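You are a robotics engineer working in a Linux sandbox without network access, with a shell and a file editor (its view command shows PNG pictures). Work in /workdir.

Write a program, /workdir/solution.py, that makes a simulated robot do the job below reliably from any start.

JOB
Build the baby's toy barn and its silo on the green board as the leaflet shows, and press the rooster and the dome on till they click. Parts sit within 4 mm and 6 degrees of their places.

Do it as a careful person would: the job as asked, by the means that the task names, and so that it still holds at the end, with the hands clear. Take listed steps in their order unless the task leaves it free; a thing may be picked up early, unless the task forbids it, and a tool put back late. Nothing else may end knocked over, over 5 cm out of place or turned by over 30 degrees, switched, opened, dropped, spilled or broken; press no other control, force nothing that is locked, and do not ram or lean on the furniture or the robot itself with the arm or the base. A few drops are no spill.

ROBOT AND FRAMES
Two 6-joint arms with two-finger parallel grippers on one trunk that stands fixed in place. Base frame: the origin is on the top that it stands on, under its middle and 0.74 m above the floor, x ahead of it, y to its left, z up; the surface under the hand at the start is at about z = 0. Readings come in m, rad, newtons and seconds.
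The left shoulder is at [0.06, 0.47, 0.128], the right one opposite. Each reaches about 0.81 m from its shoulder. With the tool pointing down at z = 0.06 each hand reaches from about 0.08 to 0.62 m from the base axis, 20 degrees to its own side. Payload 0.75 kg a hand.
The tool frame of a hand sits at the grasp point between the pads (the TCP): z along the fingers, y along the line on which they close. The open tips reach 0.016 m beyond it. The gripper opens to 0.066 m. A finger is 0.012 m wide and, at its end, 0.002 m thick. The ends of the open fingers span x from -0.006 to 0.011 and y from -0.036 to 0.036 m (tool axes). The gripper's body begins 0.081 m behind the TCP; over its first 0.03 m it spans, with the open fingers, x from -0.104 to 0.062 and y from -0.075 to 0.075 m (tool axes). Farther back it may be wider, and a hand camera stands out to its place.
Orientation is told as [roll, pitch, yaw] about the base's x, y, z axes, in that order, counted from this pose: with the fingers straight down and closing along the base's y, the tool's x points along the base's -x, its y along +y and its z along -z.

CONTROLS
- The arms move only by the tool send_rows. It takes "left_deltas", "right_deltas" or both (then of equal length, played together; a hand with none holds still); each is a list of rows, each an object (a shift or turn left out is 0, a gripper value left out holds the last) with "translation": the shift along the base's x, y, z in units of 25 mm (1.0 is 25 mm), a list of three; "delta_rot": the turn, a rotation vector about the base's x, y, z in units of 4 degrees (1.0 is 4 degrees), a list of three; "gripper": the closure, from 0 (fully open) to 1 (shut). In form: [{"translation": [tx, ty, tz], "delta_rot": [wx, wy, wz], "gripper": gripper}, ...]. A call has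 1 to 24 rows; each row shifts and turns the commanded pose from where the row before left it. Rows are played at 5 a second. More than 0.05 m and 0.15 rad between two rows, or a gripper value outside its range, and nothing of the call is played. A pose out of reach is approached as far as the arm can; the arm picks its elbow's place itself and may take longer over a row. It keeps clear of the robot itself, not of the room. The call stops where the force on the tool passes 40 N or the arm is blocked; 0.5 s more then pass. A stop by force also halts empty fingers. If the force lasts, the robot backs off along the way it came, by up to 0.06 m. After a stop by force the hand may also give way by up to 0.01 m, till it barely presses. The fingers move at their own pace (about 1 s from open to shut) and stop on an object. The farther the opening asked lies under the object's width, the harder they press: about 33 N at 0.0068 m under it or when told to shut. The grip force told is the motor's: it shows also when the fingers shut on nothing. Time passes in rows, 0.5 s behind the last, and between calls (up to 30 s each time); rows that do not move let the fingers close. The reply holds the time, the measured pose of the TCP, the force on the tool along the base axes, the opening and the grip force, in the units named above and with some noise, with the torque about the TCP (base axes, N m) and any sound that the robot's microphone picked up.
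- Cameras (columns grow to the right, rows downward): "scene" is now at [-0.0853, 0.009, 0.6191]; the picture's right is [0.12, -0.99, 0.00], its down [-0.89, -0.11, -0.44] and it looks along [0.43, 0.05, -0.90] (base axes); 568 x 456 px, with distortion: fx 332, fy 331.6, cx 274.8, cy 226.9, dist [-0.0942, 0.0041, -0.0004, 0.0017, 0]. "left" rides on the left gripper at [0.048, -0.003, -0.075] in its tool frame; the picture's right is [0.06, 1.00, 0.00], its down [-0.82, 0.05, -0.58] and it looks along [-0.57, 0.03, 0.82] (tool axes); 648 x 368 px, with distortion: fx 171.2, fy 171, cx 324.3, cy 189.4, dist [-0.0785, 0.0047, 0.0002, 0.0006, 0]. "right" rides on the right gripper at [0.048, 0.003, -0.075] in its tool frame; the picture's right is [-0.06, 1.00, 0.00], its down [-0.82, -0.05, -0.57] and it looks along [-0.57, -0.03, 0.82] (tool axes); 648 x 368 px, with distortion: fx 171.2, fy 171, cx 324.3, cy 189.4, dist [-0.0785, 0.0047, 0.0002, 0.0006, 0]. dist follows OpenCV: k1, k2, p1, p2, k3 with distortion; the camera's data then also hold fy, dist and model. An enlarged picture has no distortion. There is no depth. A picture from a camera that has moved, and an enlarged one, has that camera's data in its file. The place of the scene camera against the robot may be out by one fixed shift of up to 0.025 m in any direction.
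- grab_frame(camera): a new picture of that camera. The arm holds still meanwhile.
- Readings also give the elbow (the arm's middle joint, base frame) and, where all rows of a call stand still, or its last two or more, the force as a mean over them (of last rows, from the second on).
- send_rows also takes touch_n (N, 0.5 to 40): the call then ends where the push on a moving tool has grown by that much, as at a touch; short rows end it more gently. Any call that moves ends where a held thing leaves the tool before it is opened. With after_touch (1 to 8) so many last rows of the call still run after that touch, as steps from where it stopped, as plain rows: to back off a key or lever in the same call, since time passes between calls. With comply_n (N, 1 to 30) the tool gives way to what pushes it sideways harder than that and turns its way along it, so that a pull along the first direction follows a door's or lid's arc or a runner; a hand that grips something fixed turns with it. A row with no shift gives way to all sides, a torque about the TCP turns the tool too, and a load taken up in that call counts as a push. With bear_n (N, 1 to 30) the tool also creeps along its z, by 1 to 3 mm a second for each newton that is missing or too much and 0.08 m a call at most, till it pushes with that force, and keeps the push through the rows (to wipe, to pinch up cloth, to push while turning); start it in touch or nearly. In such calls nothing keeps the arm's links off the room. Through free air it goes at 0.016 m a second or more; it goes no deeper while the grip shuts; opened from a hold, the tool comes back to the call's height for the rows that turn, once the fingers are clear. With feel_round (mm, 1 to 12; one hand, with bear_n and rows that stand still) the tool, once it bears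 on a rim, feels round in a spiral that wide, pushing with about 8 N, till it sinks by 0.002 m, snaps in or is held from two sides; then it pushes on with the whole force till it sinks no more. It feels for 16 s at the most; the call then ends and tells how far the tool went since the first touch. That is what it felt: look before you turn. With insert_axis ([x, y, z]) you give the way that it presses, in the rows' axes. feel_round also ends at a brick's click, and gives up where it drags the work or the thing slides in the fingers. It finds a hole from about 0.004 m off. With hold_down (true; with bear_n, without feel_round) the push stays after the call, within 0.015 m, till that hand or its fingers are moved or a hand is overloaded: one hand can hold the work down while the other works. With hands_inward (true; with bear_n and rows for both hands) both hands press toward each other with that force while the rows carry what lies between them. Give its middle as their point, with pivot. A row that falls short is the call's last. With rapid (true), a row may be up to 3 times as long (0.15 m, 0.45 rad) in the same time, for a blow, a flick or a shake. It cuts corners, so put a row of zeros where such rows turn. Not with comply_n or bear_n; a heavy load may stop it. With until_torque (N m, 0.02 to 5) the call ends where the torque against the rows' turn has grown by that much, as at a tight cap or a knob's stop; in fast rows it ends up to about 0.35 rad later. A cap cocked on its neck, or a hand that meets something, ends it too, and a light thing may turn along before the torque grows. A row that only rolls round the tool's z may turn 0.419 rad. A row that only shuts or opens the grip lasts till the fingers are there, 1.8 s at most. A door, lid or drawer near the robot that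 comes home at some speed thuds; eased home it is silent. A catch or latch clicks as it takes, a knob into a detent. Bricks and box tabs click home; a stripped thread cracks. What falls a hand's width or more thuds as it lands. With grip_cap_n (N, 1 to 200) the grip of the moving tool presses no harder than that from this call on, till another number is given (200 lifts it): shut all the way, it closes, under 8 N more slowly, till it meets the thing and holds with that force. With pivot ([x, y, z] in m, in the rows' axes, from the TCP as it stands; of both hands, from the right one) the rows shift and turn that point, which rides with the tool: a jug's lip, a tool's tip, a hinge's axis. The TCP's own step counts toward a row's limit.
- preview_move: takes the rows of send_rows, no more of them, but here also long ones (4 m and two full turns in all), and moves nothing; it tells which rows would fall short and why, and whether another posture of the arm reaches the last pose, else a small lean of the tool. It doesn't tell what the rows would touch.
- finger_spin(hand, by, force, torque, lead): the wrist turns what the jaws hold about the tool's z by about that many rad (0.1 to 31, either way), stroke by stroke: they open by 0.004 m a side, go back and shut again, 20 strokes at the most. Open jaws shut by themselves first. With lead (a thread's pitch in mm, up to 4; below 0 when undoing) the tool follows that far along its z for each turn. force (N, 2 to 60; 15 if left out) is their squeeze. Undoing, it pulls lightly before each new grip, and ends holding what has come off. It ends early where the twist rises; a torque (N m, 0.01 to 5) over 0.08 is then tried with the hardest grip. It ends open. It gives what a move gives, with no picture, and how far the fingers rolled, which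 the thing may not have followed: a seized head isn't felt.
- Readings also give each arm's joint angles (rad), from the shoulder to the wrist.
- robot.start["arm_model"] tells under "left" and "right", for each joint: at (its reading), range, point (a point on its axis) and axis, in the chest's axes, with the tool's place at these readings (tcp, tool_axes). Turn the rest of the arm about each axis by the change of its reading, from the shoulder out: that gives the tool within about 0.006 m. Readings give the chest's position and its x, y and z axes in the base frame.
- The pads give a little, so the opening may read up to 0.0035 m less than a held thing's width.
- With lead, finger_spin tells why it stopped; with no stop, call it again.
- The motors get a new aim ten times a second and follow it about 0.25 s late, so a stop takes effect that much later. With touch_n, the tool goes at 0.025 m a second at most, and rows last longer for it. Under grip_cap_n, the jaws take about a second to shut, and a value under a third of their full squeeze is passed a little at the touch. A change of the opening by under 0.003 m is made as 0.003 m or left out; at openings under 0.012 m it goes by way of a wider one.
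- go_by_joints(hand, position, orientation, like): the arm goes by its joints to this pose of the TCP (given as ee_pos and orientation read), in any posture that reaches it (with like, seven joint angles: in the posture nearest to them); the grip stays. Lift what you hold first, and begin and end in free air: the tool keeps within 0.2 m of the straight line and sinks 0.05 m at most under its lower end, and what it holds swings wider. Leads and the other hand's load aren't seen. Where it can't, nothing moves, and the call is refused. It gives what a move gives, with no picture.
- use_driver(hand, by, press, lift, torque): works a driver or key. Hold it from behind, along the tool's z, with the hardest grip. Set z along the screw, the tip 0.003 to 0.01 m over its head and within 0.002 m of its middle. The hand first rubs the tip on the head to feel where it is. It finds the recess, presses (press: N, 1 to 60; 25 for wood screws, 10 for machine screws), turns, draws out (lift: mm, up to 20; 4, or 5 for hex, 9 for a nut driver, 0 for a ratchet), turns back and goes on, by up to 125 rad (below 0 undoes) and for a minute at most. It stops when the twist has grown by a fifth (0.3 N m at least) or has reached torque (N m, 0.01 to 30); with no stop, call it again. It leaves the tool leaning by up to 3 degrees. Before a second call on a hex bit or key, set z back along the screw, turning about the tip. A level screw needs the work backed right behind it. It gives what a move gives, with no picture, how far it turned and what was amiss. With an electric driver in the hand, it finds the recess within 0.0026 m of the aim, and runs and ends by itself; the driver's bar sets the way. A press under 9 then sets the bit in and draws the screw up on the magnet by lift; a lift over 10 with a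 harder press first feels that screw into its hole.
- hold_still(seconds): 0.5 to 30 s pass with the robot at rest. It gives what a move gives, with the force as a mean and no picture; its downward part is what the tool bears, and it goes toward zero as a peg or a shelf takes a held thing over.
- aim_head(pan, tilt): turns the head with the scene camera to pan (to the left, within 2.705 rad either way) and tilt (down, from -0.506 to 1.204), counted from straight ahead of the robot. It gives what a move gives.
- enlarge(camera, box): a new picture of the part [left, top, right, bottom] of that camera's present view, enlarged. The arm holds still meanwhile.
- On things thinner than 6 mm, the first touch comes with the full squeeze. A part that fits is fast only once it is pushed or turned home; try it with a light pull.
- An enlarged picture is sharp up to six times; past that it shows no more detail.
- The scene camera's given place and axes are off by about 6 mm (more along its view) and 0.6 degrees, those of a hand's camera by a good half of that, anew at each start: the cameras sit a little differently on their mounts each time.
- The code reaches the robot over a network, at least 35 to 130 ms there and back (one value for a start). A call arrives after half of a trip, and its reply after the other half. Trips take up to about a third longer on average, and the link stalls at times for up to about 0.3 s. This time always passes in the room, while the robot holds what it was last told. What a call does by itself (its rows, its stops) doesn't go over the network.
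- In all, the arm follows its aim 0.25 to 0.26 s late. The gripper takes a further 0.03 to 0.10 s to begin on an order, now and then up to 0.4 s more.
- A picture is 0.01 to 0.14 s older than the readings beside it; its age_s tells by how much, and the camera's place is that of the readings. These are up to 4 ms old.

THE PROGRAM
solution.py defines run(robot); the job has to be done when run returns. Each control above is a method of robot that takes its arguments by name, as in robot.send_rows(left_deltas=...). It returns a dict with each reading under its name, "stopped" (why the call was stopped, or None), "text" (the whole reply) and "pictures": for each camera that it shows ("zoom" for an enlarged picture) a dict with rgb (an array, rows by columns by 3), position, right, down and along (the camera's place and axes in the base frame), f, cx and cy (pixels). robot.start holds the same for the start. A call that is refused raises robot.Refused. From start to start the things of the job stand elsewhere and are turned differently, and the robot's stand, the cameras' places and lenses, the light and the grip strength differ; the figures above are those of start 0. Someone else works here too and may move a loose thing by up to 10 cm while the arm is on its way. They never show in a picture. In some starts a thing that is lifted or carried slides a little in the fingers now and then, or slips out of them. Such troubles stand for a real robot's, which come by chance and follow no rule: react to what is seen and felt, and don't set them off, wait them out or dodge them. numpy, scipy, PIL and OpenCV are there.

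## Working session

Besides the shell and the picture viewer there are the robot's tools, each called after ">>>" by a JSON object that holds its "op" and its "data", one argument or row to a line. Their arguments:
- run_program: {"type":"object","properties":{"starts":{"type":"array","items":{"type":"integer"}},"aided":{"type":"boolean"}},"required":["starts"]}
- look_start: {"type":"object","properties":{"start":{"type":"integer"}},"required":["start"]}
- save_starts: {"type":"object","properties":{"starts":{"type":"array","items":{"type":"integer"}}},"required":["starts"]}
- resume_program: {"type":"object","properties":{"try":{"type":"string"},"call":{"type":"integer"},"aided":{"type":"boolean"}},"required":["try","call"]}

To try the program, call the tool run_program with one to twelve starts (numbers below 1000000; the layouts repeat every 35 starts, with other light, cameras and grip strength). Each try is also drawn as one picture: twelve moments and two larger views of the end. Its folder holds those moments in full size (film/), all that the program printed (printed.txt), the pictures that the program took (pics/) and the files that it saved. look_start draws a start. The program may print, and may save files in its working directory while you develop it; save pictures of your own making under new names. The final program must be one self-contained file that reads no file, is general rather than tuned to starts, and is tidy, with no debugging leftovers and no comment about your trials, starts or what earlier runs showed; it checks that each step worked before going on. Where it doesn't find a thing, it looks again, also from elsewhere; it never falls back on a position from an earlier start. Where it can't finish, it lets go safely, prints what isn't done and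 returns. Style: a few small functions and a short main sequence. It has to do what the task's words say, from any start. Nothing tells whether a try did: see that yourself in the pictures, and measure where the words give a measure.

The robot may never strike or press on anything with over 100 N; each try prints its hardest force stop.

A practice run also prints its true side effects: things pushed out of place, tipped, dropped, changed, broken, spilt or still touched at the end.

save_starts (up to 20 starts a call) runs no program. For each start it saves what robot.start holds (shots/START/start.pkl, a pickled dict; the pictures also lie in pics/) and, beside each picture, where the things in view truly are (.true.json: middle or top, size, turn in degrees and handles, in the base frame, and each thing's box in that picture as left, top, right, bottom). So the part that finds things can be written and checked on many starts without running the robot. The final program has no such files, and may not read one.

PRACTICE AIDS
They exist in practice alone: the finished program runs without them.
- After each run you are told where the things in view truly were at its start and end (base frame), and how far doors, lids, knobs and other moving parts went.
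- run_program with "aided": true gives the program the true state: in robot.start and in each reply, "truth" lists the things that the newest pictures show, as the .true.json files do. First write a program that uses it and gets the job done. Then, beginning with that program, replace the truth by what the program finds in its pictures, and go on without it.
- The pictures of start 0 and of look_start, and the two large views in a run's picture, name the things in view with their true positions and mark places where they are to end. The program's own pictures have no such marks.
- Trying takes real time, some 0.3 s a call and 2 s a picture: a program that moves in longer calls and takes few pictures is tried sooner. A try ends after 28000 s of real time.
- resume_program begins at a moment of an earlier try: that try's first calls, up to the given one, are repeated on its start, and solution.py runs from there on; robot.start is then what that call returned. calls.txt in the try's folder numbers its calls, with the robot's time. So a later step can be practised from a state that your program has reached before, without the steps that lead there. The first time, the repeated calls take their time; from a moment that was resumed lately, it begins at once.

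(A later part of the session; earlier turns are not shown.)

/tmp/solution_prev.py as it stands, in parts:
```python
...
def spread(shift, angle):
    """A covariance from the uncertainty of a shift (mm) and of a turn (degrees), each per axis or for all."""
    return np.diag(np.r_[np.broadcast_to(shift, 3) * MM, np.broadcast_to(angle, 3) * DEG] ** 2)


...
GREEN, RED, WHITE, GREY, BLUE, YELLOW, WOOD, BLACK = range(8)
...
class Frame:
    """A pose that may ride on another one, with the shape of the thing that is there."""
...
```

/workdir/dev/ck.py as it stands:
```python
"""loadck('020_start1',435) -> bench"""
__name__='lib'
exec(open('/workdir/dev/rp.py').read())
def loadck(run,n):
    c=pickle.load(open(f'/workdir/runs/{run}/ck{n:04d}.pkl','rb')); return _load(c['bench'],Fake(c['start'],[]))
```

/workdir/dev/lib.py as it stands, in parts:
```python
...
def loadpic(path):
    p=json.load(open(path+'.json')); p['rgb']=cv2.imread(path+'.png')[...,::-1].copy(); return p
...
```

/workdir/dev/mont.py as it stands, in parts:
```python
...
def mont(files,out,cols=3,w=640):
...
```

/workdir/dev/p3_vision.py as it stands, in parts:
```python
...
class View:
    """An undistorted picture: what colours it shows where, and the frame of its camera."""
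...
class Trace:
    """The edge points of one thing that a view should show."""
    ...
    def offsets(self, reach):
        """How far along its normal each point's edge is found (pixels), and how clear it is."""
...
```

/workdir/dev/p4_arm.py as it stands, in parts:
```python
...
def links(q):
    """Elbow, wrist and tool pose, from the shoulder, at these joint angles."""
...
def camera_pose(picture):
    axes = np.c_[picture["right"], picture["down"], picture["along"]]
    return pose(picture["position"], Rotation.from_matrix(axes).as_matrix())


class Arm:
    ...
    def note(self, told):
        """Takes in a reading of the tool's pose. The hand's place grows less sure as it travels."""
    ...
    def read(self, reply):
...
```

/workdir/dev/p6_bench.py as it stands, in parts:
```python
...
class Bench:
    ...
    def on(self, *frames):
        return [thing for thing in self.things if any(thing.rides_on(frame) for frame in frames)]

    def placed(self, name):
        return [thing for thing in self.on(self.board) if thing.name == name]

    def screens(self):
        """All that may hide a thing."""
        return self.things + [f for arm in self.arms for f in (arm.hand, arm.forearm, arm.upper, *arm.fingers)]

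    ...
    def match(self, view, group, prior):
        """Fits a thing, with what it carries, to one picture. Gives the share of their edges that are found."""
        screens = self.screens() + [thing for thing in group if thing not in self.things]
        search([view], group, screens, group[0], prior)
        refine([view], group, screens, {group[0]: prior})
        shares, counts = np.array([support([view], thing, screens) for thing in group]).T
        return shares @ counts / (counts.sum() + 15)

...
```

View /workdir/view/a.jpg

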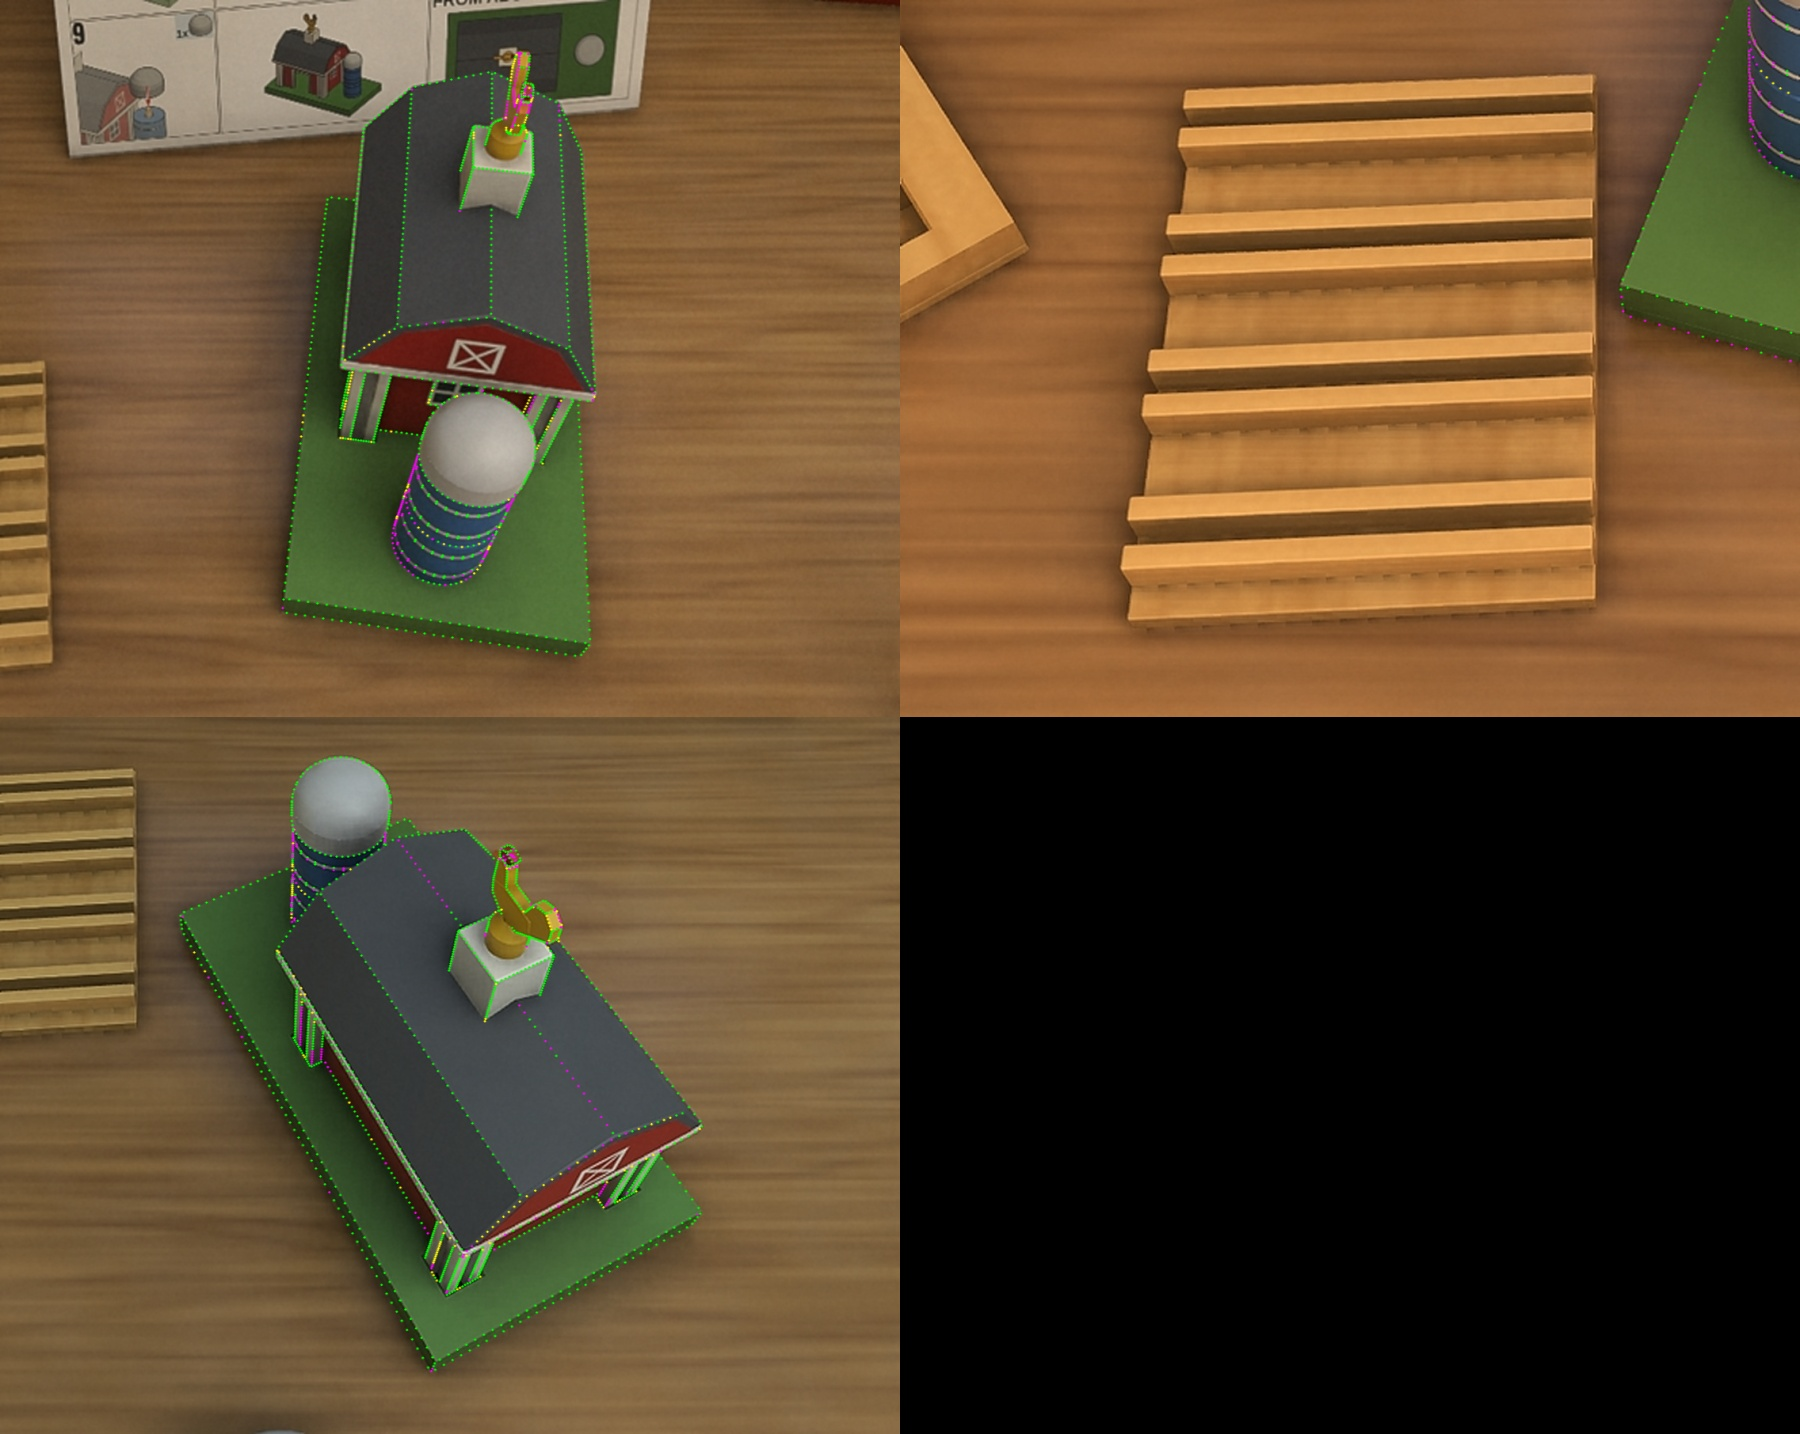

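```bash
cd /workdir; cat > /tmp/a.py <<'E'
exec(open('/workdir/dev/ck.py').read())
ims=[]
for run,n in (('023_start1',769),('023_start51',752)):
    b=loadck(run,n)
    for a in b.arms: a.joints=a.home; a.note(a.shoulder@links(a.home)[2])
    fs=sorted(glob.glob(f'/workdir/runs/{run}/pics/*_zoom.json'),key=lambda f:int(f.split('/')[-1].split('_')[0]))
    calls=[l.split() for l in open(f'/workdir/runs/{run}/calls.txt')]
    k=[i for i,c in enumerate([c for c in calls if c[-1]=='enlarge']) if int(c[0])>n][0]
    p=loadpic(fs[k][:-5]); v=View(p,Frame(b.level@camera_pose(p)))
    b.match(v,b.on(b.board),spread((2,2,.5),(.1,.1,1)))
    d=b.placed('drum')[0]; t=Trace(v,d,b.screens()); off,cl=t.offsets(3)
    idx=np.where(t.outline)[0][::9]
    for i in idx:
        print(t.pixels[i],'cl %.2f'%cl[i])
        for s in (-4,-3,-2,-1,0,1,2):
            u,w=np.rint(t.pixels[i]+s*t.normals[i]).astype(int); print('    ',s,v.rgb[w,u],v.tones[w,u],'%.2f'%v.colours[w,u,BLUE])
    c=t.pixels.mean(0).astype(int); ims.append(cv2.resize(v.rgb[c[1]-50:c[1]+50,c[0]-60:c[0]+60,::-1],None,fx=6,fy=6,interpolation=cv2.INTER_NEAREST))
mont(ims,'/workdir/view/a.jpg',2,720)
E
python3 /tmp/a.py | head -70; grep -n 'drum' runs/023_start49/log.txt | head -8
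```

```text
[303.64 354.36] cl 0.00
     -4 [49 70 90] [ 4.31 -0.3   0.22] 1.00
     -3 [52 74 94] [ 4.33 -0.3   0.2 ] 1.00
     -2 [53 75 90] [ 4.35 -0.3   0.15] 0.57
     -1 [72 91 90] [ 4.47 -0.23 -0.02] 0.00
     0 [ 86 105  90] [ 4.45 -0.23 -0.17] 0.00
     1 [62 84 47] [ 4.3  -0.26 -0.45] 0.00
     2 [62 84 47] [ 4.3  -0.26 -0.45] 0.00
[249.88 327.44] cl 0.00
     -4 [69 76 70] [ 4.2  -0.11 -0.07] 0.00
     -3 [45 53 48] [ 4.08 -0.13 -0.07] 0.00
     -2 [40 48 45] [ 3.98 -0.16 -0.08] 0.00
     -1 [46 56 50] [ 3.98 -0.17 -0.12] 0.00
     0 [42 51 39] [ 3.87 -0.19 -0.26] 0.00
     1 [27 37 19] [ 3.66 -0.23 -0.46] 0.00
     2 [29 40 17] [ 3.54 -0.26 -0.64] 0.00
[308.05 345.52] cl 0.78
     -4 [49 73 99] [ 4.39 -0.33  0.25] 1.00
     -3 [52 74 94] [ 4.38 -0.3   0.22] 1.00
     -2 [67 81 90] [ 4.51 -0.17  0.09] 0.05
     -1 [ 96 108 110] [ 4.56 -0.15  0.01] 0.00
     0 [65 83 65] [ 4.42 -0.21 -0.21] 0.00
     1 [65 88 55] [ 4.33 -0.26 -0.4 ] 0.00
     2 [63 88 45] [ 4.29 -0.29 -0.55] 0.00
[253.   318.08] cl 0.00
     -4 [39 50 56] [ 3.93 -0.21  0.07] 0.00
     -3 [29 41 43] [ 3.87 -0.23  0.03] 0.00
     -2 [39 48 47] [ 3.91 -0.19 -0.03] 0.00
     -1 [48 56 49] [ 3.99 -0.15 -0.14] 0.00
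     0 [47 55 40] [ 3.9  -0.15 -0.29] 0.00
     1 [31 40 20] [ 3.68 -0.2  -0.49] 0.00
     2 [33 44 19] [ 3.59 -0.25 -0.68] 0.00
[312.68 336.27] cl 0.22
     -4 [74 85 99] [ 4.58 -0.14  0.13] 0.28
     -3 [110 121 128] [ 4.69 -0.11  0.08] 0.01
     -2 [77 89 99] [ 4.58 -0.14  0.09] 0.05
     -1 [55 74 80] [ 4.37 -0.25  0.02] 0.00
     0 [61 83 71] [ 4.36 -0.26 -0.15] 0.00
     1 [71 96 58] [ 4.37 -0.28 -0.42] 0.00
     2 [71 96 58] [ 4.37 -0.28 -0.42] 0.00
[250.65 352.07] cl 0.00
     -4 [74 79 76] [ 4.24 -0.1  -0.03] 0.00
     -3 [26 37 37] [ 3.83 -0.24 -0.01] 0.00
     -2 [25 38 39] [ 3.68 -0.33 -0.03] 0.00
     -1 [21 34 33] [ 3.67 -0.35 -0.08] 0.00
     0 [31 45 35] [ 3.8  -0.31 -0.23] 0.00
     1 [51 67 41] [ 4.   -0.26 -0.45] 0.00
     2 [50 66 35] [ 4.03 -0.26 -0.54] 0.00
[277.02 368.93] cl 0.70
     -4 [51 60 68] [ 4.3  -0.14  0.1 ] 0.11
     -3 [35 50 64] [ 4.07 -0.27  0.19] 0.89
     -2 [35 54 69] [ 4.01 -0.36  0.18] 0.81
     -1 [33 53 57] [ 4.04 -0.36  0.03] 0.00
     0 [52 73 59] [ 4.15 -0.32 -0.2 ] 0.00
     1 [61 82 51] [ 4.22 -0.29 -0.4 ] 0.00
     2 [60 83 43] [ 4.21 -0.29 -0.54] 0.00
[302.5  356.71] cl 0.82
     -4 [49 70 90] [ 4.3  -0.32  0.22] 1.00
     -3 [52 72 91] [ 4.31 -0.3   0.2 ] 0.98
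     -2 [52 70 78] [ 4.38 -0.24  0.06] 0.00
     -1 [82 99 94] [ 4.48 -0.2  -0.06] 0.00
     0 [79 96 81] [ 4.44 -0.21 -0.16] 0.00
     1 [64 84 55] [ 4.37 -0.23 -0.33] 0.00
     2 [63 86 45] [ 4.25 -0.28 -0.55] 0.00
[183.5  124.02] cl 0.59
     -4 [28 41 51] [ 3.79 -0.33  0.18] 0.82
     -3 [27 42 50] [ 3.8  -0.34  0.16] 0.70
     -2 [29 41 49] [ 3.8  -0.31  0.14] 0.46
     -1 [31 42 46] [ 3.87 -0.26  0.06] 0.00
     0 [43 55 52] [ 3.94 -0.25 -0.07] 0.00
13:S013 c47 drum False [ 240.6 -564.1   25.9] yaw 122.1 up -0.00 pics 2 None
14:S014 c49 drum False [ 240.6 -563.6   25.6] yaw 115.0 up -0.00 pics 2 None
17:S017 c57 drum False [ 257.  -550.8   -1.9] yaw -1.2 up 1.00 pics 2 None
18:S018 c59 drum False [ 256.  -549.5   -0.5] yaw -2.7 up 1.00 pics 2 None
20:S020 c63 drum False [ 147.  -118.2   25. ] yaw 160.0 up 0.00 pics 1 None
21:S021 c64 drum False [ 147.  -118.2   25. ] yaw 160.0 up 0.00 pics 1 None
22:S022 c67 drum True [ 253.6 -541.5    0.6] yaw -6.6 up 1.00 pics 1 right
23:S023 c67 drum False [0. 0. 0.] yaw 0.0 up 1.00 pics 0 right
```

View /workdir/view/a.jpg

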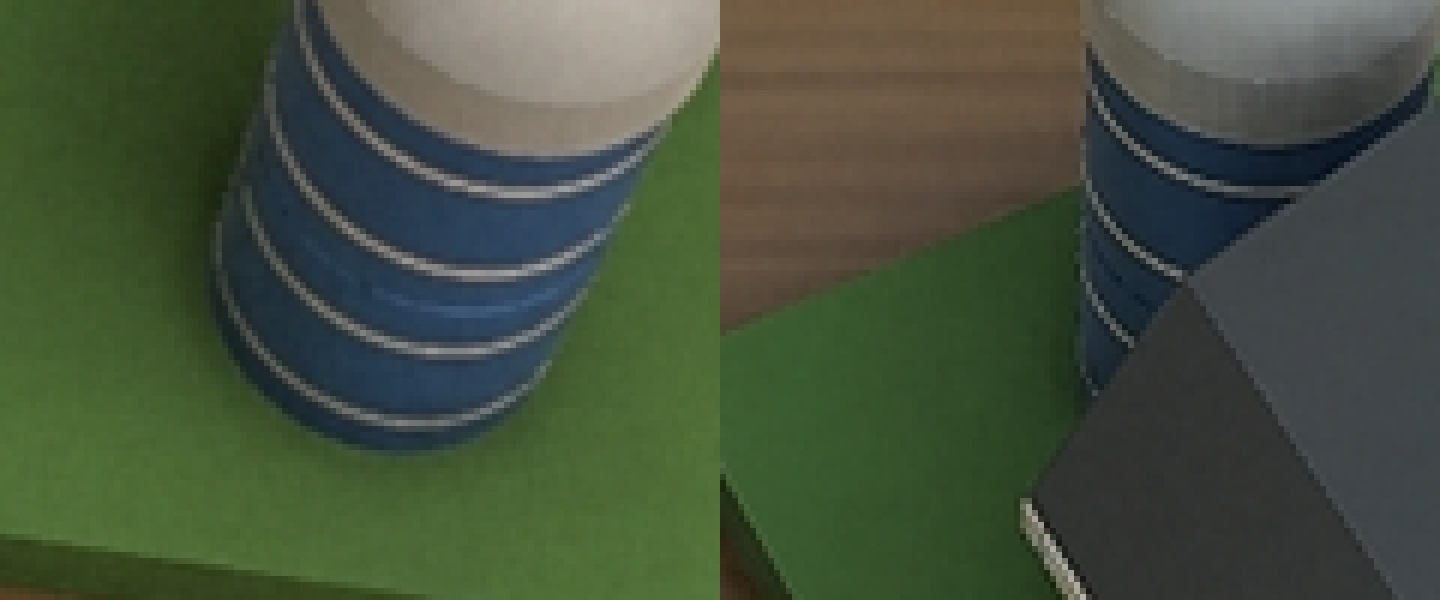

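```bash
cd /workdir; echo 61; n=$(grep -n 'sticks' runs/023_start61/log.txt | head -1 | cut -d: -f1); sed -n "$((n-36)),$((n+3))p" runs/023_start61/log.txt | grep -v '^L\|settle' | cut -c1-200; echo 65; grep -n -B8 -A8 'STOPPED' runs/023_start65/log.txt | cut -c1-260 | head -30; echo 69;  n=$(grep -n 'STOPPED' runs/023_start69/log.txt | head -1 | cut -d: -f1); sed -n "$((n-34)),$((n+1))p" runs/023_start69/log.txt | sed 's/obs\[[^]]*\]//; s/board\[[^]]*\][^ ]*//' | cut -c1-230
```

```text
61
   miss [ 0.1  1.   0.4  0.2 -0.1 -0.1]
   miss [-0.6  0.3  0.9  0.   0.   0. ]
   sunk [ 0.3  0.5 -5.8  1.2  0.2 -0.2] F [0.  0.4 1.7]
   miss [-2.7  1.2  2.7  1.8  0.4 -0.2]
   miss [ 0.   0.6 -0.   1.8  0.2 -0.2]
   miss [ 0.1  0.3  0.2  1.8  0.3 -0.2]
   miss [ 0.2  0.3 -0.6  1.7  0.2 -0.1]
   sunk [ 4.1  0.8 -7.2  2.5  1.7  0.1] F [-0.8 -1.9  1.3]
   lower [ 0.8 -0.9 66.7 -0.1  0.2  0. ] F [2.2 7.5 0.7]
   lower [ 1.5 -0.3 37.5  0.4 -0.2  0.3] F [-1.1  1.9  2.1]
   lower [ 3.2 -0.2 11.1  0.4 -1.4  0.6] F [-3.   0.4  8.8]
   lower [ 3.7 -0.6  6.5  0.4 -5.2  1.4] F [-1.1 -0.3 11.9]
   lower [ 4.4 -0.   5.2  0.5 -6.   0.9] F [ 0.1 -2.7 11.1]
   lower [ 3.9  0.5  3.7  0.6 -5.5  1. ] F [-1.5 -4.1 12. ]
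   lower [ 4.3 -0.9  8.2 -0.3 -4.7 -0.3] F [-1.8 -9.2 16.8]
   lower [ 3.6 -3.9 13.4 -1.9 -3.2  0.2] F [-1.3 -3.6 22. ]
Mishap: the end wall sticks on its way down
==== RECOVER call 495 t631
S108 c512 post True [ 172.8 -106.     9.5] yaw 143.7 up 0.00 pics 1 None
==== STEP 3 post call 514 t653
65
245-==== RECOVER call 550 t676
246-==== STEP 10 rooster call 564 t694
247-L117 c565 t694 r hand[-0.3 0.1 1.4 -0. -0.2 -0.1] roost[2.1 -0.1 2.6 0.1 5.7 0.1]0.64/174
248-HANDOVER direct inf pass 3.1
249-L118 c569 t703 r hand[-0.4 -0.2 -0.7 0.1 0.  0.1] roost[-1.1 -0.2 1.6 0.2 -5.8 -0.3]0.37/180,0.59/162
250-L119 c573 t709 l hand[-0.8 -0.1 0.3 -0. -0.1 0.1] obs[-0.6 0.8 1.4 0.1 -0.2 0.2] roost[0.7 -0.1 -2.2 -0. -3.7 -0.2]0.35/176,0.45/159,0.68/144
251-L120 c577 t714 l hand[0.1 -0.  0.1 -0.  0.  0.1] obs[-0.1 0.4 0.3 0.1 -0.1 0. ] roost[0.1 -0. -0.1 -0.  0.8 -0.1]0.32/139,0.52/169,0.63/134
252-     settle 0 y0.4
253:  STOPPED c579 t720.1 stopped in row 1 (right hand): the held thing left the tool; the commanded pose is now the measured one | left_ee_pos: [0.2715, 0.0082, 0.3417] left_contact_force: [-1.5, 3.0, -0.6] left_width: 0.0048 left_joint angles: [0.963, 0.136,
254-Mishap: the left arm was stopped: stopped in row 1 (right hand): the held thing left the tool; the commanded pose is now the measured one
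255-==== RECOVER call 579 t720
256-S121 c593 rooster False [0. 0. 0.] yaw 0.0 up 1.00 pics 0 None
257-S122 c595 rooster False [0. 0. 0.] yaw 0.0 up 1.00 pics 0 None
258-S123 c597 rooster False [0. 0. 0.] yaw 0.0 up 1.00 pics 0 None
259-S124 c599 rooster False [0. 0. 0.] yaw 0.0 up 1.00 pics 0 right
260-S125 c601 rooster False [0. 0. 0.] yaw 0.0 up 1.00 pics 0 right
261-S126 c603 rooster False [0. 0. 0.] yaw 0.0 up 1.00 pics 0 right
69
     settle 0 z-0.1
L103 c481 t630 l hand[0.1 -0.1 -0. -0. -0.  0. ] door [0.1 0.8 -0.1 -0.7 0.1 0.3]0.97/115,0.72/160
L104 c487 t644 l hand[1.7 -0. -1.7 0.3 -0.2 -0. ]   door [-0.1 0.1 0.1 -0.2 -0.3 0.1]0.98/118,0.62/180,0.76/130
   miss [ 1.5 -0.7 26.5  0.1  4.7 -0.3]
     settle 14 z-7.2 z-9.1 y-2.1 x3.1 x3.2 z-8.1 z5.7 y2.7 y4.6 y3.5 z4.4 z2.9 z4.4 y-2.6 z-1.1
L105 c505 t663 l hand[-0.4 0.4 2.2 -0.1 -0.1 -0. ]   door [-0.2 0.2 0.3 -0.2 0. -0. ]0.97/107,0.58/180,0.80/164 post[0.2 -0.1 0. -0.  0. -0.2]0.76/183,0.88/58,0.73/180 post[0.1 0.1 -0. -0.3 0.1 0.1]0.96/119,1.00/21,0.80/244
   miss [1.2 0.4 0.4 0.3 0.3 0.2]
     settle 6 y1.7 z-1.8 y-1.8 z-2.8 y-2.9 z2.2 x1.1
L106 c514 t670 l hand[-0. -0.3 -0.6 0.1 -0.  0. ]   door [-0.  0.  0. -0.  0.1 -0. ]0.96/106,0.59/180,0.83/167 post[0.1 -0.  0.  0. -0.1 -0. ]0.74/183,0.91/53,0.75/179 post[0. -0. -0.  0. -0.  0.1]0.95/121,1.00/4,0.82/244
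   miss [ 0.7 -0.2 -0.9  0.1  0.4  0.2]
L107 c518 t674 l hand[0.2 0. -0.3 -0.1 0.1 -0. ]   door [0.1 0.  0.1 -0.  0. -0. ]0.96/111,0.56/180,0.83/169 post[-0. 0. 0. 0. 0. -0.]0.66/173,0.76/86,0.76/176 post[-0. 0. 0. 0. 0. -0.]0.96/114,1.00/13,0.77/232
   sunk [-0.1  0.3 -8.6  0.4 -0.2  0.1] F [-4.3 12.7 -3.8]
   miss [ 2.4 -0.   0.   0.5 -0.7 -0.2]
     settle 16 x3.0 y-4.1 y3.7 z-3.2 y2.7 y-1.5 y2.5 z1.8 y1.0 z2.8 z4.2 y-1.1 y-1.7 z-2.0 z-3.8 z-4.0 z-4.5
L108 c537 t693 l hand[-0.1 -0.  0.1 0. -0.1 0.1]   door [0.2 -0. -0.1 -0.  0.1 0. ]0.86/109,0.61/172,0.86/170 post[0.4 -0.1 0.  0.1 -0.6 -0.6]0.76/161,0.64/61,0.76/165 post[0.1 0.1 0.  0.  0. -0.7]1.00/120,0.00/0,0.73/225
   miss [-0.5 -0.2 -6.8  0.5 -0.2  1. ]
     settle 0 y-0.9
L109 c541 t696 l hand[-0.1 0.1 -0.2 0.  0. -0. ]   door [0.1 -0. -0.2 0.  0. -0. ]0.91/95,0.59/180,0.86/162 post[0.1 0.1 0. -0.5 0.4 -0.1]0.75/171,0.70/86,0.69/172 post[0. -0.  0. -0. -0.1 -0.3]0.99/121,1.00/4,0.70/234
   miss [ 0.4 -0.2 -0.1  0.1  0.1  0.6]
L110 c545 t699 l hand[-0.  0.1 -0.1 0.1 -0.  0.1]   door [0.1 -0.1 -0.  0.1 0.1 -0. ]0.86/93,0.56/179,0.97/144 post[0.1 0.  0.1 -0.2 -0.5 0.5]0.67/158,0.67/86,0.73/171 post[0.1 -0.  0.  0.  0.1 -0.2]0.98/133,1.00/5,0.78/229
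   sunk [-0.5 -0.5 -0.1 -0.   0.2  0.5] F [ 1.5 -2.8  3.7]
   miss [ 1.6  0.1  2.1  0.1 -0.4  0.2]
     settle 3 x2.0 z-5.5 x3.3 x1.2
L111 c552 t706 l hand[0.1 -0.3 -0.4 0.1 0.1 0. ]   door [-0.1 -0. -0.2 0.1 -0. -0.1]0.89/96,0.58/177,0.98/142 post[-0.1 -0.  0. -0.5 0.7 0.7]0.70/168,0.79/87,0.75/175 post[0.  0.1 -0. -0.2 0.  0. ]0.98/134,0.80/5,0.72/228
   miss [ 0.8 -0.4 -1.7  0.3 -0.5  0.3]
     settle 7 y-1.9 x1.6 x2.4 y-1.3 z-5.1 z-2.4 x1.4 x-1.1
L112 c562 t715 l hand[-0.1 0.4 0.3 -0. -0.1 -0.1]   door [6.8 0.2 3. -0.2 6.8 0. ]0.98/101,0.72/152,0.89/149 post[0.2 -0.2 0.  0.3 -4.1 -0.8]0.70/149,0.93/55,0.88/140 post[-0.  0.1 -0. -0.  0.  0.1]0.99/144,0.80/5,0.76/233
   miss [-22.5  -6.8   1.1   0.1   7.1  -0.3]
     settle 8 y-6.8 y8.0 y6.1 y5.8 x3.3 x1.5 z-3.0 y1.8 z1.0
L113 c574 t727 l hand[-0.1 -0.5 -0.8 -0.1 0.  0. ]   door [13.2 0.3 3.1 -0.2 12.9 -0.2]0.95/111,0.70/162,0.73/182 post[-0.2 0.1 -0.  0.6 3.9 0.5]0.69/155,0.82/97,0.72/181 post[-0.2 0.3 0.  0.3 3.5 0.3]0.74/94,0.00/0,0.71/231
   miss [-42.2  -8.2  -3.   -0.3  10.6  -0.4]
     settle 3 x-26.8 x-8.6 x-2.6 b0.9
L114 c581 t734 l hand[-0.6 0.1 0.6 -0.  0.1 0.1]   door [35.7 -1.1 -7.5 0.8 32.3 -0.5]0.96/134,0.77/115,0.79/149 post[-0.1 0.  0. -0.  0.2 0. ]0.77/196,0.94/106,0.76/181 post[-0.2 0.4 0.  2.1 2.7 -0.1]0.24/33,0.78/27,0.69/233
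   miss [-123.4  -24.4   -2.5   -2.3   31.    -0.2]
  STOPPED c596 t753.6 stopped in row 2 (left hand): the force on the tool passed its limit at 40 N (the readings are from after the stop); the commanded pose is now the measured one | left_ee_pos: [0.2048, 0.0109, 0.1709] left_con
Mishap: the left arm was stopped: stopped in row 2 (left hand): the force on the tool passed its limit at 40 N (the readings are from after the stop); the commanded pose is now the measured one
```

```bash
cd /workdir; for s in 56 59 42 60 66 48 1 51; do echo "--- $s"; awk '/==== STEP (10|13)/{p=1} /==== (STEP (11|12)|RECOVER)/{p=0} p' runs/023_start$s/log.txt | grep 'lower\|push\|sunk\|SOUND\|PLACED\|Mish' | sed 's/  */ /g; s/\[ /[/g' | cut -c1-70 | paste -sd'|' | cut -c1-1300; done
```

```text
--- 56
 sunk [0.5 0.4 -4.7 -0.3 0.5 -0.4] F [-0.2 0.7 0.9]| lower [0.5 0.4 6.3 -0.3 0.5 -0.4] F [-0.2 0.7 0.9]| lower [-0.2 0.3 1.8 -0.1 -0.1 0.4] F [3.1 -6. 3.6]| lower [0.5 0.2 1.5 0.1 -0.9 -0.1] F [1.1 -3.7 10.6]| push 3 [-0.7 0.2 -0. -0.2 0.1 -0.2] F [-1.1 -1.4 9.9]| push 6 [-1.5 1. -0. -0.2 0.3 -0.2] F [-2.4 0. 12.3]| push 9 [-2.1 1.2 -0.1 0.1 0.5 -0.8] F [-2.2 -0.5 13. ]| SOUND c554 heard: snap| push 12 [-2.1 0.8 -0.9 -0. 0.8 -0.9] F [-3.5 0.3 14.1]|PLACED rooster [0. 0.1 0.5 0.2 -0.6 -0.3]| sunk [-0.7 0.4 -2.4 0.3 0.4 0. ] F [1.1 -0.8 3.6]| sunk [0.4 -0.2 -4.8 0.2 0.4 0.1] F [-0.8 -1.4 1.2]| lower [0.4 -0.2 7.2 0.2 0.4 0.1] F [-0.8 -1.4 1.2]| lower [0.5 -0.2 0.8 0.2 -0.4 0.1] F [2.2 4.2 7.5]| push 3 [-0. -0.1 -0. -0. -0.2 -0.1] F [-0.8 -2.2 5.6]| push 6 [-0. -0.1 -0.2 -0. -0.2 -0.1] F [-1. -0.9 11. ]| SOUND c698 heard: snap| push 9 [-0.6 -0.1 -1. 0. 0.2 0. ] F [-1.9 -1.8 12.8]|PLACED dome [0.1 0.3 0. -0. 0. 140. ]
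--- 59
 sunk [0.1 -0.3 -5.8 -0.1 0.7 -0.3] F [-1.8 2.8 0.3]| lower [0.1 -0.3 5.2 -0.1 0.7 -0.3] F [-1.8 2.8 0.3]| lower [0.2 -0.4 1.8 0.3 -0.6 -0.2] F [3.4 -4.1 5.9]| lower [0.1 -0.5 1.8 0.1 -0.2 0.1] F [-2.4 4.8 1.4]| push 3 [0.5 0.3 -0.6 -0.1 0. -0.1] F [1.1 -0.3 12.2]| SOUND c598 heard: snap| push 6 [0.1 0.1 -1.3 -0.2 0. -0.1] F [2.4 -1.2 15.4]|PLACED rooster [-0.1 -0.1 0.6 0.2 -0.5 -0.2]| sunk [-0.5 0. -2.5 0.3 -0.3 -0. ] F [-1.6 -7.2 4.1]| sunk [-0.2 0.5 -4. 1.5 -1.9 0. ] F [-2. -5.6 -1.3]| lower [-0.2 0.5 8. 1.5 -1.9 0. ] F [-2. -5.6 -1.3]| lower [0.1 -0.4 1.6 -0.5 0.4 -0.1] F [3.3 8.3 2.3]| lower [0. 0.3 1.4 0. 0.4 -0.1] F [-2.2 -6.7 0.3]| push 3 [0.1 -0.1 -0.3 0. 0. -0. ] F [-1.1 -3.8 7.3]| push 6 [-0.1 -0. -0.5 -0. -0. -0. ] F [1.6 5.2 15.5]| push 9 [0. -0.3 -1.3 0. 0. -0. ] F [2.4 5.3 15.1]| push 12 [0. -0.3 -1.5 0. 0. -0. ] F [0.3 2.8 15. ]| push 15 [0.3 0.1 -3.1 0.1 -0.1 -0. ] F [1.9 6.3 16.3]| push 18 [0.3 0.1 -7.8 0.3 -0.6 0. ] F [2.8 3.6 16. ]|PLACED dome [-0.3 0.1 1.3 0.1 -0.2 -40. ]|Mishap: the dome is not home yet| push 3 [-0.1 0.2 1.5 -0.1 -0.1 0. ] F [0.6 1.3 7.3]| push 6 [-0.1 0.1 1.6 -0. -0.1 -0.1] F [0.7 1.6 12.3]| push 9 [-0.1 0.1 1.7 -0.1 -0.1 -0.1] F [0.4 0.4 13.2]| push 12 [0. 0.1 1.7 -0. -0.1 -0.1] F [-1.1 -3.8 13.7]| push 15 [-0.1 0.2 1.8 -0.2 -0.1 -0.1] F [
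--- 42
 sunk [0.6 0.7 -2.9 -0.3 0.2 -0.2] F [-1.1 1.9 2.9]| lower [0.6 0.7 8.1 -0.3 0.2 -0.2] F [-1.1 1.9 2.9]| lower [0.1 0.4 1.5 0.3 -0.2 0. ] F [5.4 -4.7 3.6]| lower [0.1 0.4 1.3 0.3 -0.3 -0.1] F [1.8 0.6 8. ]| push 3 [0.1 0.2 -0.3 0.1 -0.1 0. ] F [2.6 -0.5 15.2]| push 6 [0.1 0.2 -0.3 0.1 -0.1 0. ] F [1.1 1.8 13.7]| SOUND c570 heard: snap| push 9 [-0.5 -0.4 -1.1 0.1 0.1 0.1] F [1.5 0.5 14.7]|PLACED rooster [-0.1 0.3 0.2 -0.1 -0.6 0.3]| sunk [-0.1 -0.3 -7.8 0. 0.8 0.1] F [0.4 1.1 2.2]| lower [-0.1 -0.3 4.2 0. 0.8 0.1] F [0.4 1.1 2.2]| lower [-0.6 -0.2 1.6 0.2 0.1 0.1] F [-2. -2.4 2. ]| lower [-0.4 -0.2 1.8 -0. 0.2 0.1] F [3.2 5. 0.6]| push 3 [0.2 0. -0.3 0. -0.2 -0.1] F [-1. -3.8 5.6]| push 6 [0.2 0.3 -0.4 0.2 -0.1 -0.1] F [4.3 2.5 13.3]| push 9 [0.1 0.4 -0.9 0.2 -0.5 -0.5] F [0.4 -3. 11.6]| SOUND c712 heard: snap| push 12 [-0.2 0.2 -1.5 0.2 -0.4 -0.7] F [2.1 -1.2 16.1]|PLACED dome [-0.2 0.2 0.4 0.4 -0.3 -100. ]
--- 60
 sunk [0.3 0.4 -4.9 0.1 0. 0.1] F [-0.7 -1.3 1.6]| lower [0.3 0.4 6.1 0.1 0. 0.1] F [-0.7 -1.3 1.6]| lower [0.3 0.5 1.4 0.6 -0.1 -0.3] F [2.6 4.7 9. ]| push 3 [1. 0.4 0. 0.3 -0.1 0.2] F [-1.3 1. 9.7]| push 6 [1.4 0.3 0.1 0.2 -0.2 0.8] F [-2.5 -0.2 9.6]| push 9 [2.6 1.2 0.2 0.4 -0.6 0.9] F [-2.7 -0.7 14.3]| push 12 [3.6 1.6 -0.1 0.5 -0.8 1.1] F [-3.6 -0.9 14. ]| push 15 [4.1 1.5 -0.1 0.5 -1.1 1.2] F [-3.3 0.3 12.8]| SOUND c645 heard: snap| push 18 [4.4 1.9 -0.7 0.6 -1.4 1.6] F [-3.5 0.8 15.9]|PLACED rooster [0.2 0.2 0.3 0.2 -0.3 0.8]| sunk [0.1 -0.3 -2.2 -0.4 1.1 0.1] F [-6.7 -6.8 3.7]| sunk [0.2 0.2 -6. -0.9 0.6 0. ] F [-3.2 -2.6 0.4]| lower [0.2 0.2 6. -0.9 0.6 0. ] F [-3.2 -2.6 0.4]| lower [0.2 0.3 1.8 0.1 -0.2 -0.1] F [3. 3.1 2.7]| lower [0.2 0.2 1.7 0.2 -0.1 -0. ] F [-2. -0.5 7.9]| push 3 [0.1 -0.2 -0.4 0.1 -0.1 0.5] F [-7.5 -4.5 7. ]| push 6 [0.3 -0.4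 -0.6 -0.1 -0.1 1.1] F [-9.8 -7.7 8.1]| push 9 [0.6 -0.5 -0.8 -0.2 -0.3 1.4] F [-12.7 -7.4 10.4]| push 12 [1.4 -0.8 -1.7 -0.3 -0.3 2. ] F [-8.1 -6.8 9.2]| push 15 [2.4 -1.1 -2.4 -0.4 -0.6 2.4] F [-14.7 -8. 10.6]| push 18 [4.9 -0.6 -2.8 -0.4 -1.2 3. ] F [-12.5 -5.8 14.8]| push 21 [6.3 -0.8 -4.6 -0.4 -1.7 3.5] F [-9.5 -3.8 18.1]| push 24 [8.5 -1. -8.1 -0.3 -2.4 3.6] F [-7.3 -3.2 13.1]|PLACED dome [-0.3 -0.1 1.8 -0.4 0.3 -0. ]|Mish
--- 66
 sunk [-0.3 -0.4 -9.1 -0.7 1.3 0.2] F [-3.2 1.9 0.6]| lower [-0.3 -0.4 1.9 -0.7 1.3 0.2] F [-3.2 1.9 0.6]| lower [-0.2 0. 1.7 -0.2 0.4 -0.1] F [-6.9 8.2 -0.5]| push 3 [-0.3 -0.4 -0.1 -0.2 0.3 0. ] F [4.3 -3.2 10.2]| push 6 [-0.3 -0.4 -0.2 -0. 0.4 -0.1] F [-2.6 3.5 8.9]| push 9 [-0.8 -0.5 -0.4 0. 0.6 -0.1] F [-4.6 6.4 11.1]| push 12 [-0.9 -0.7 -0.5 -0.1 0.7 -0.1] F [5. -3. 18.6]| push 15 [-1.3 -0.7 -0.7 -0.2 0.9 0.2] F [5.7 -7.2 22.1]| push 18 [-1.1 -0.7 -0.7 -0.4 0.9 0.1] F [2.8 -2.8 22.1]| push 21 [-1.1 -0. -0.8 -0.1 1. -0. ] F [-6.5 6.2 19.4]| SOUND c616 heard: snap| push 24 [-0.5 -0.2 -1.4 -0.2 0.9 0. ] F [-1.1 -2.7 23.3]|PLACED rooster [0.6 0.2 0.3 0.4 -0.8 0.7]| sunk [0.6 -0.3 -7.6 -0.3 -0.4 -0. ] F [-3.6 3.2 -1.3]| lower [0.6 -0.3 4.4 -0.3 -0.4 -0. ] F [-3.6 3.2 -1.3]| lower [-0.1 -0.4 1.4 -0.4 0.5 -0.2] F [4.3 -7. 2. ]| push 3 [-0.3 -0.1 -0.4 -0. 0.1 -0.1] F [-0.4 -1.2 11.3]| push 6 [-0.3 -0.2 -0.4 -0. 0.1 0.1] F [-0.6 -1.4 14. ]| push 9 [-0.2 -0.3 -0.5 -0.1 0.1 0. ] F [-1. 0.4 15. ]| SOUND c845 heard: snap| push 12 [0.2 0.2 -1.4 -0.1 0.3 -0. ] F [0.3 1. 14.7]|PLACED dome [0.2 0.2 0.5 -0.2 -0.5 99.9]
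--- 48
 sunk [-0.1 -0.4 -7.7 1.2 -0.1 -0.1] F [-0.7 1.6 1.5]| lower [-0.1 -0.4 3.3 1.2 -0.1 -0.1] F [-0.7 1.6 1.5]| lower [-0.3 -0.5 2.2 -0.5 0.7 -0.2] F [2.6 -5.4 6.1]| lower [-0.3 -0.1 1.9 -0.5 0.2 0.2] F [-0.7 2.2 4.9]| SOUND c514 heard: snap| push 3 [0.1 0.1 -0.7 0.2 -0.1 -0. ] F [1.1 0.3 11.5]|PLACED rooster [0.1 -0. 0.6 0.4 -0.1 0.5]|Mishap: the dome has slid too far in the fingers| sunk [-0.1 0.2 -5.8 -0.9 -0.4 -0.1] F [-3.8 4. -1.5]| lower [-0.1 0.2 6.2 -0.9 -0.4 -0.1] F [-3.8 4. -1.5]| lower [-0.3 0.3 1.6 0.3 0. -0. ] F [2.7 -3.4 3. ]| lower [-0.2 0.4 1.6 0.4 -0. -0. ] F [-2.6 4.7 3.3]| push 3 [-0. -0. -0.3 -0. 0. 0.1] F [0.7 0.6 10.1]| push 6 [-0.1 0.1 -0.4 -0. 0. 0.1] F [-2.4 3.8 9.6]| push 9 [-0.1 0. -0.5 -0.1 0.1 0.1] F [-0.3 1. 12. ]| SOUND c830 heard: snap| push 12 [0. -0.2 -1.3 -0.3 0. 0. ] F [-2.1 3. 15.7]|PLACED dome [0. 0.1 0.6 0.3 0.3 -180. ]
--- 1
 sunk [-0.3 -0.4 -3.4 0.7 -0. -0. ] F [-3.1 -4.4 -0.8]| lower [-0.3 -0.4 7.6 0.7 -0. -0. ] F [-3.1 -4.4 -0.8]| lower [0.3 -0.3 1.5 -0. -0.1 0.1] F [4.4 6.1 4. ]| push 3 [-0.9 0.6 -0.1 0.1 0.1 -0. ] F [-1.1 -1.2 2.6]| push 6 [-0.8 0.5 -0.2 0.2 0. 0.5] F [-1.6 -0.3 5.5]| push 9 [-1.2 0.3 -0.3 0.2 0.3 0.5] F [-4. -5.1 6.4]| push 12 [-1.3 0.4 -0.3 0.2 0.3 0.5] F [-1.4 -0.6 11.2]| push 15 [-1.6 0.4 -0.3 0.2 0.4 0.5] F [-2.8 -3.2 11. ]| push 18 [-1.6 0.4 -0.5 0.3 0.4 0.5] F [-2.8 -1.1 12.6]| SOUND c627 heard: snap| push 21 [-2.6 -0.2 -1.2 0.3 0.7 0.7] F [-1.5 0.9 20.7]|PLACED rooster [0.1 -0.1 0.3 -0.5 -0.7 0.6]| sunk [-0.5 -0.1 -8.1 0.5 2.1 -0. ] F [-0.7 0. 1.1]| lower [-0.5 -0.1 3.9 0.5 2.1 -0. ] F [-0.7 0. 1.1]| lower [0.3 0.1 1.5 0.6 0.1 0. ] F [1.8 3.5 4.5]| lower [0.3 0.2 1.3 0.5 0.2 0. ] F [-0.1 -0.2 13.8]| push 3 [0. 0.1 -0.1 -0.3 -0.1 0. ] F [-1.5 -2.6 8.3]| push 6 [0. 0.1 -0.2 -0.3 -0.1 0. ] F [-0.8 -0.1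 15. ]| SOUND c763 heard: snap| push 9 [-0.4 -0.1 -1. -0.3 -0.1 0.2] F [-2.1 -1.8 18.6]|PLACED dome [0.1 -0.2 0.3 0.3 -0.1 -120. ]
--- 51
 sunk [0.8 0.2 -4.5 -0.4 0.6 0.2] F [-1.3 -1.7 1. ]| lower [0.8 0.2 6.5 -0.4 0.6 0.2] F [-1.3 -1.7 1. ]| lower [0.4 0.1 1.5 0.5 -0.5 0.1] F [2.5 7.1 4.1]| lower [0.1 -0.3 1.4 0.2 -0.1 0.1] F [-1.8 -5.4 -0.2]| push 3 [0.1 0.2 -0.2 -0.1 0.1 -0. ] F [0. 2. 10.1]| push 6 [0.5 0.4 -0.4 -0.1 -0.1 -0. ] F [0.1 4.7 17.3]| push 9 [0.5 0.5 -0.5 0.1 -0.1 -0.1] F [1.6 4.9 19.5]| SOUND c573 heard: snap| push 12 [0. 0.3 -1.5 0.1 -0. -0.1] F [2. 5.7 21.2]|PLACED rooster [0.3 0.1 0.4 0.3 -0.1 -0.1]| sunk [0.5 0. -6.4 -0.6 -0.2 0.1] F [-0.5 -0.3 1.1]| lower [0.5 0. 5.6 -0.6 -0.2 0.1] F [-0.5 -0.3 1.1]| lower [-0.1 0.2 1.4 0.2 0.1 0. ] F [4.6 8.7 2.7]| push 3 [0.1 -0.6 -0.5 -0.1 -0.1 0. ] F [1.7 0.1 8. ]| SOUND c746 heard: snap| push 6 [0.3 -0.4 -2.3 0.1 -0.1 0. ] F [-0.1 -1. 6.1]|PLACED dome [0.1 -0.1 0.3 -0.2 0.3 -59.9]
```

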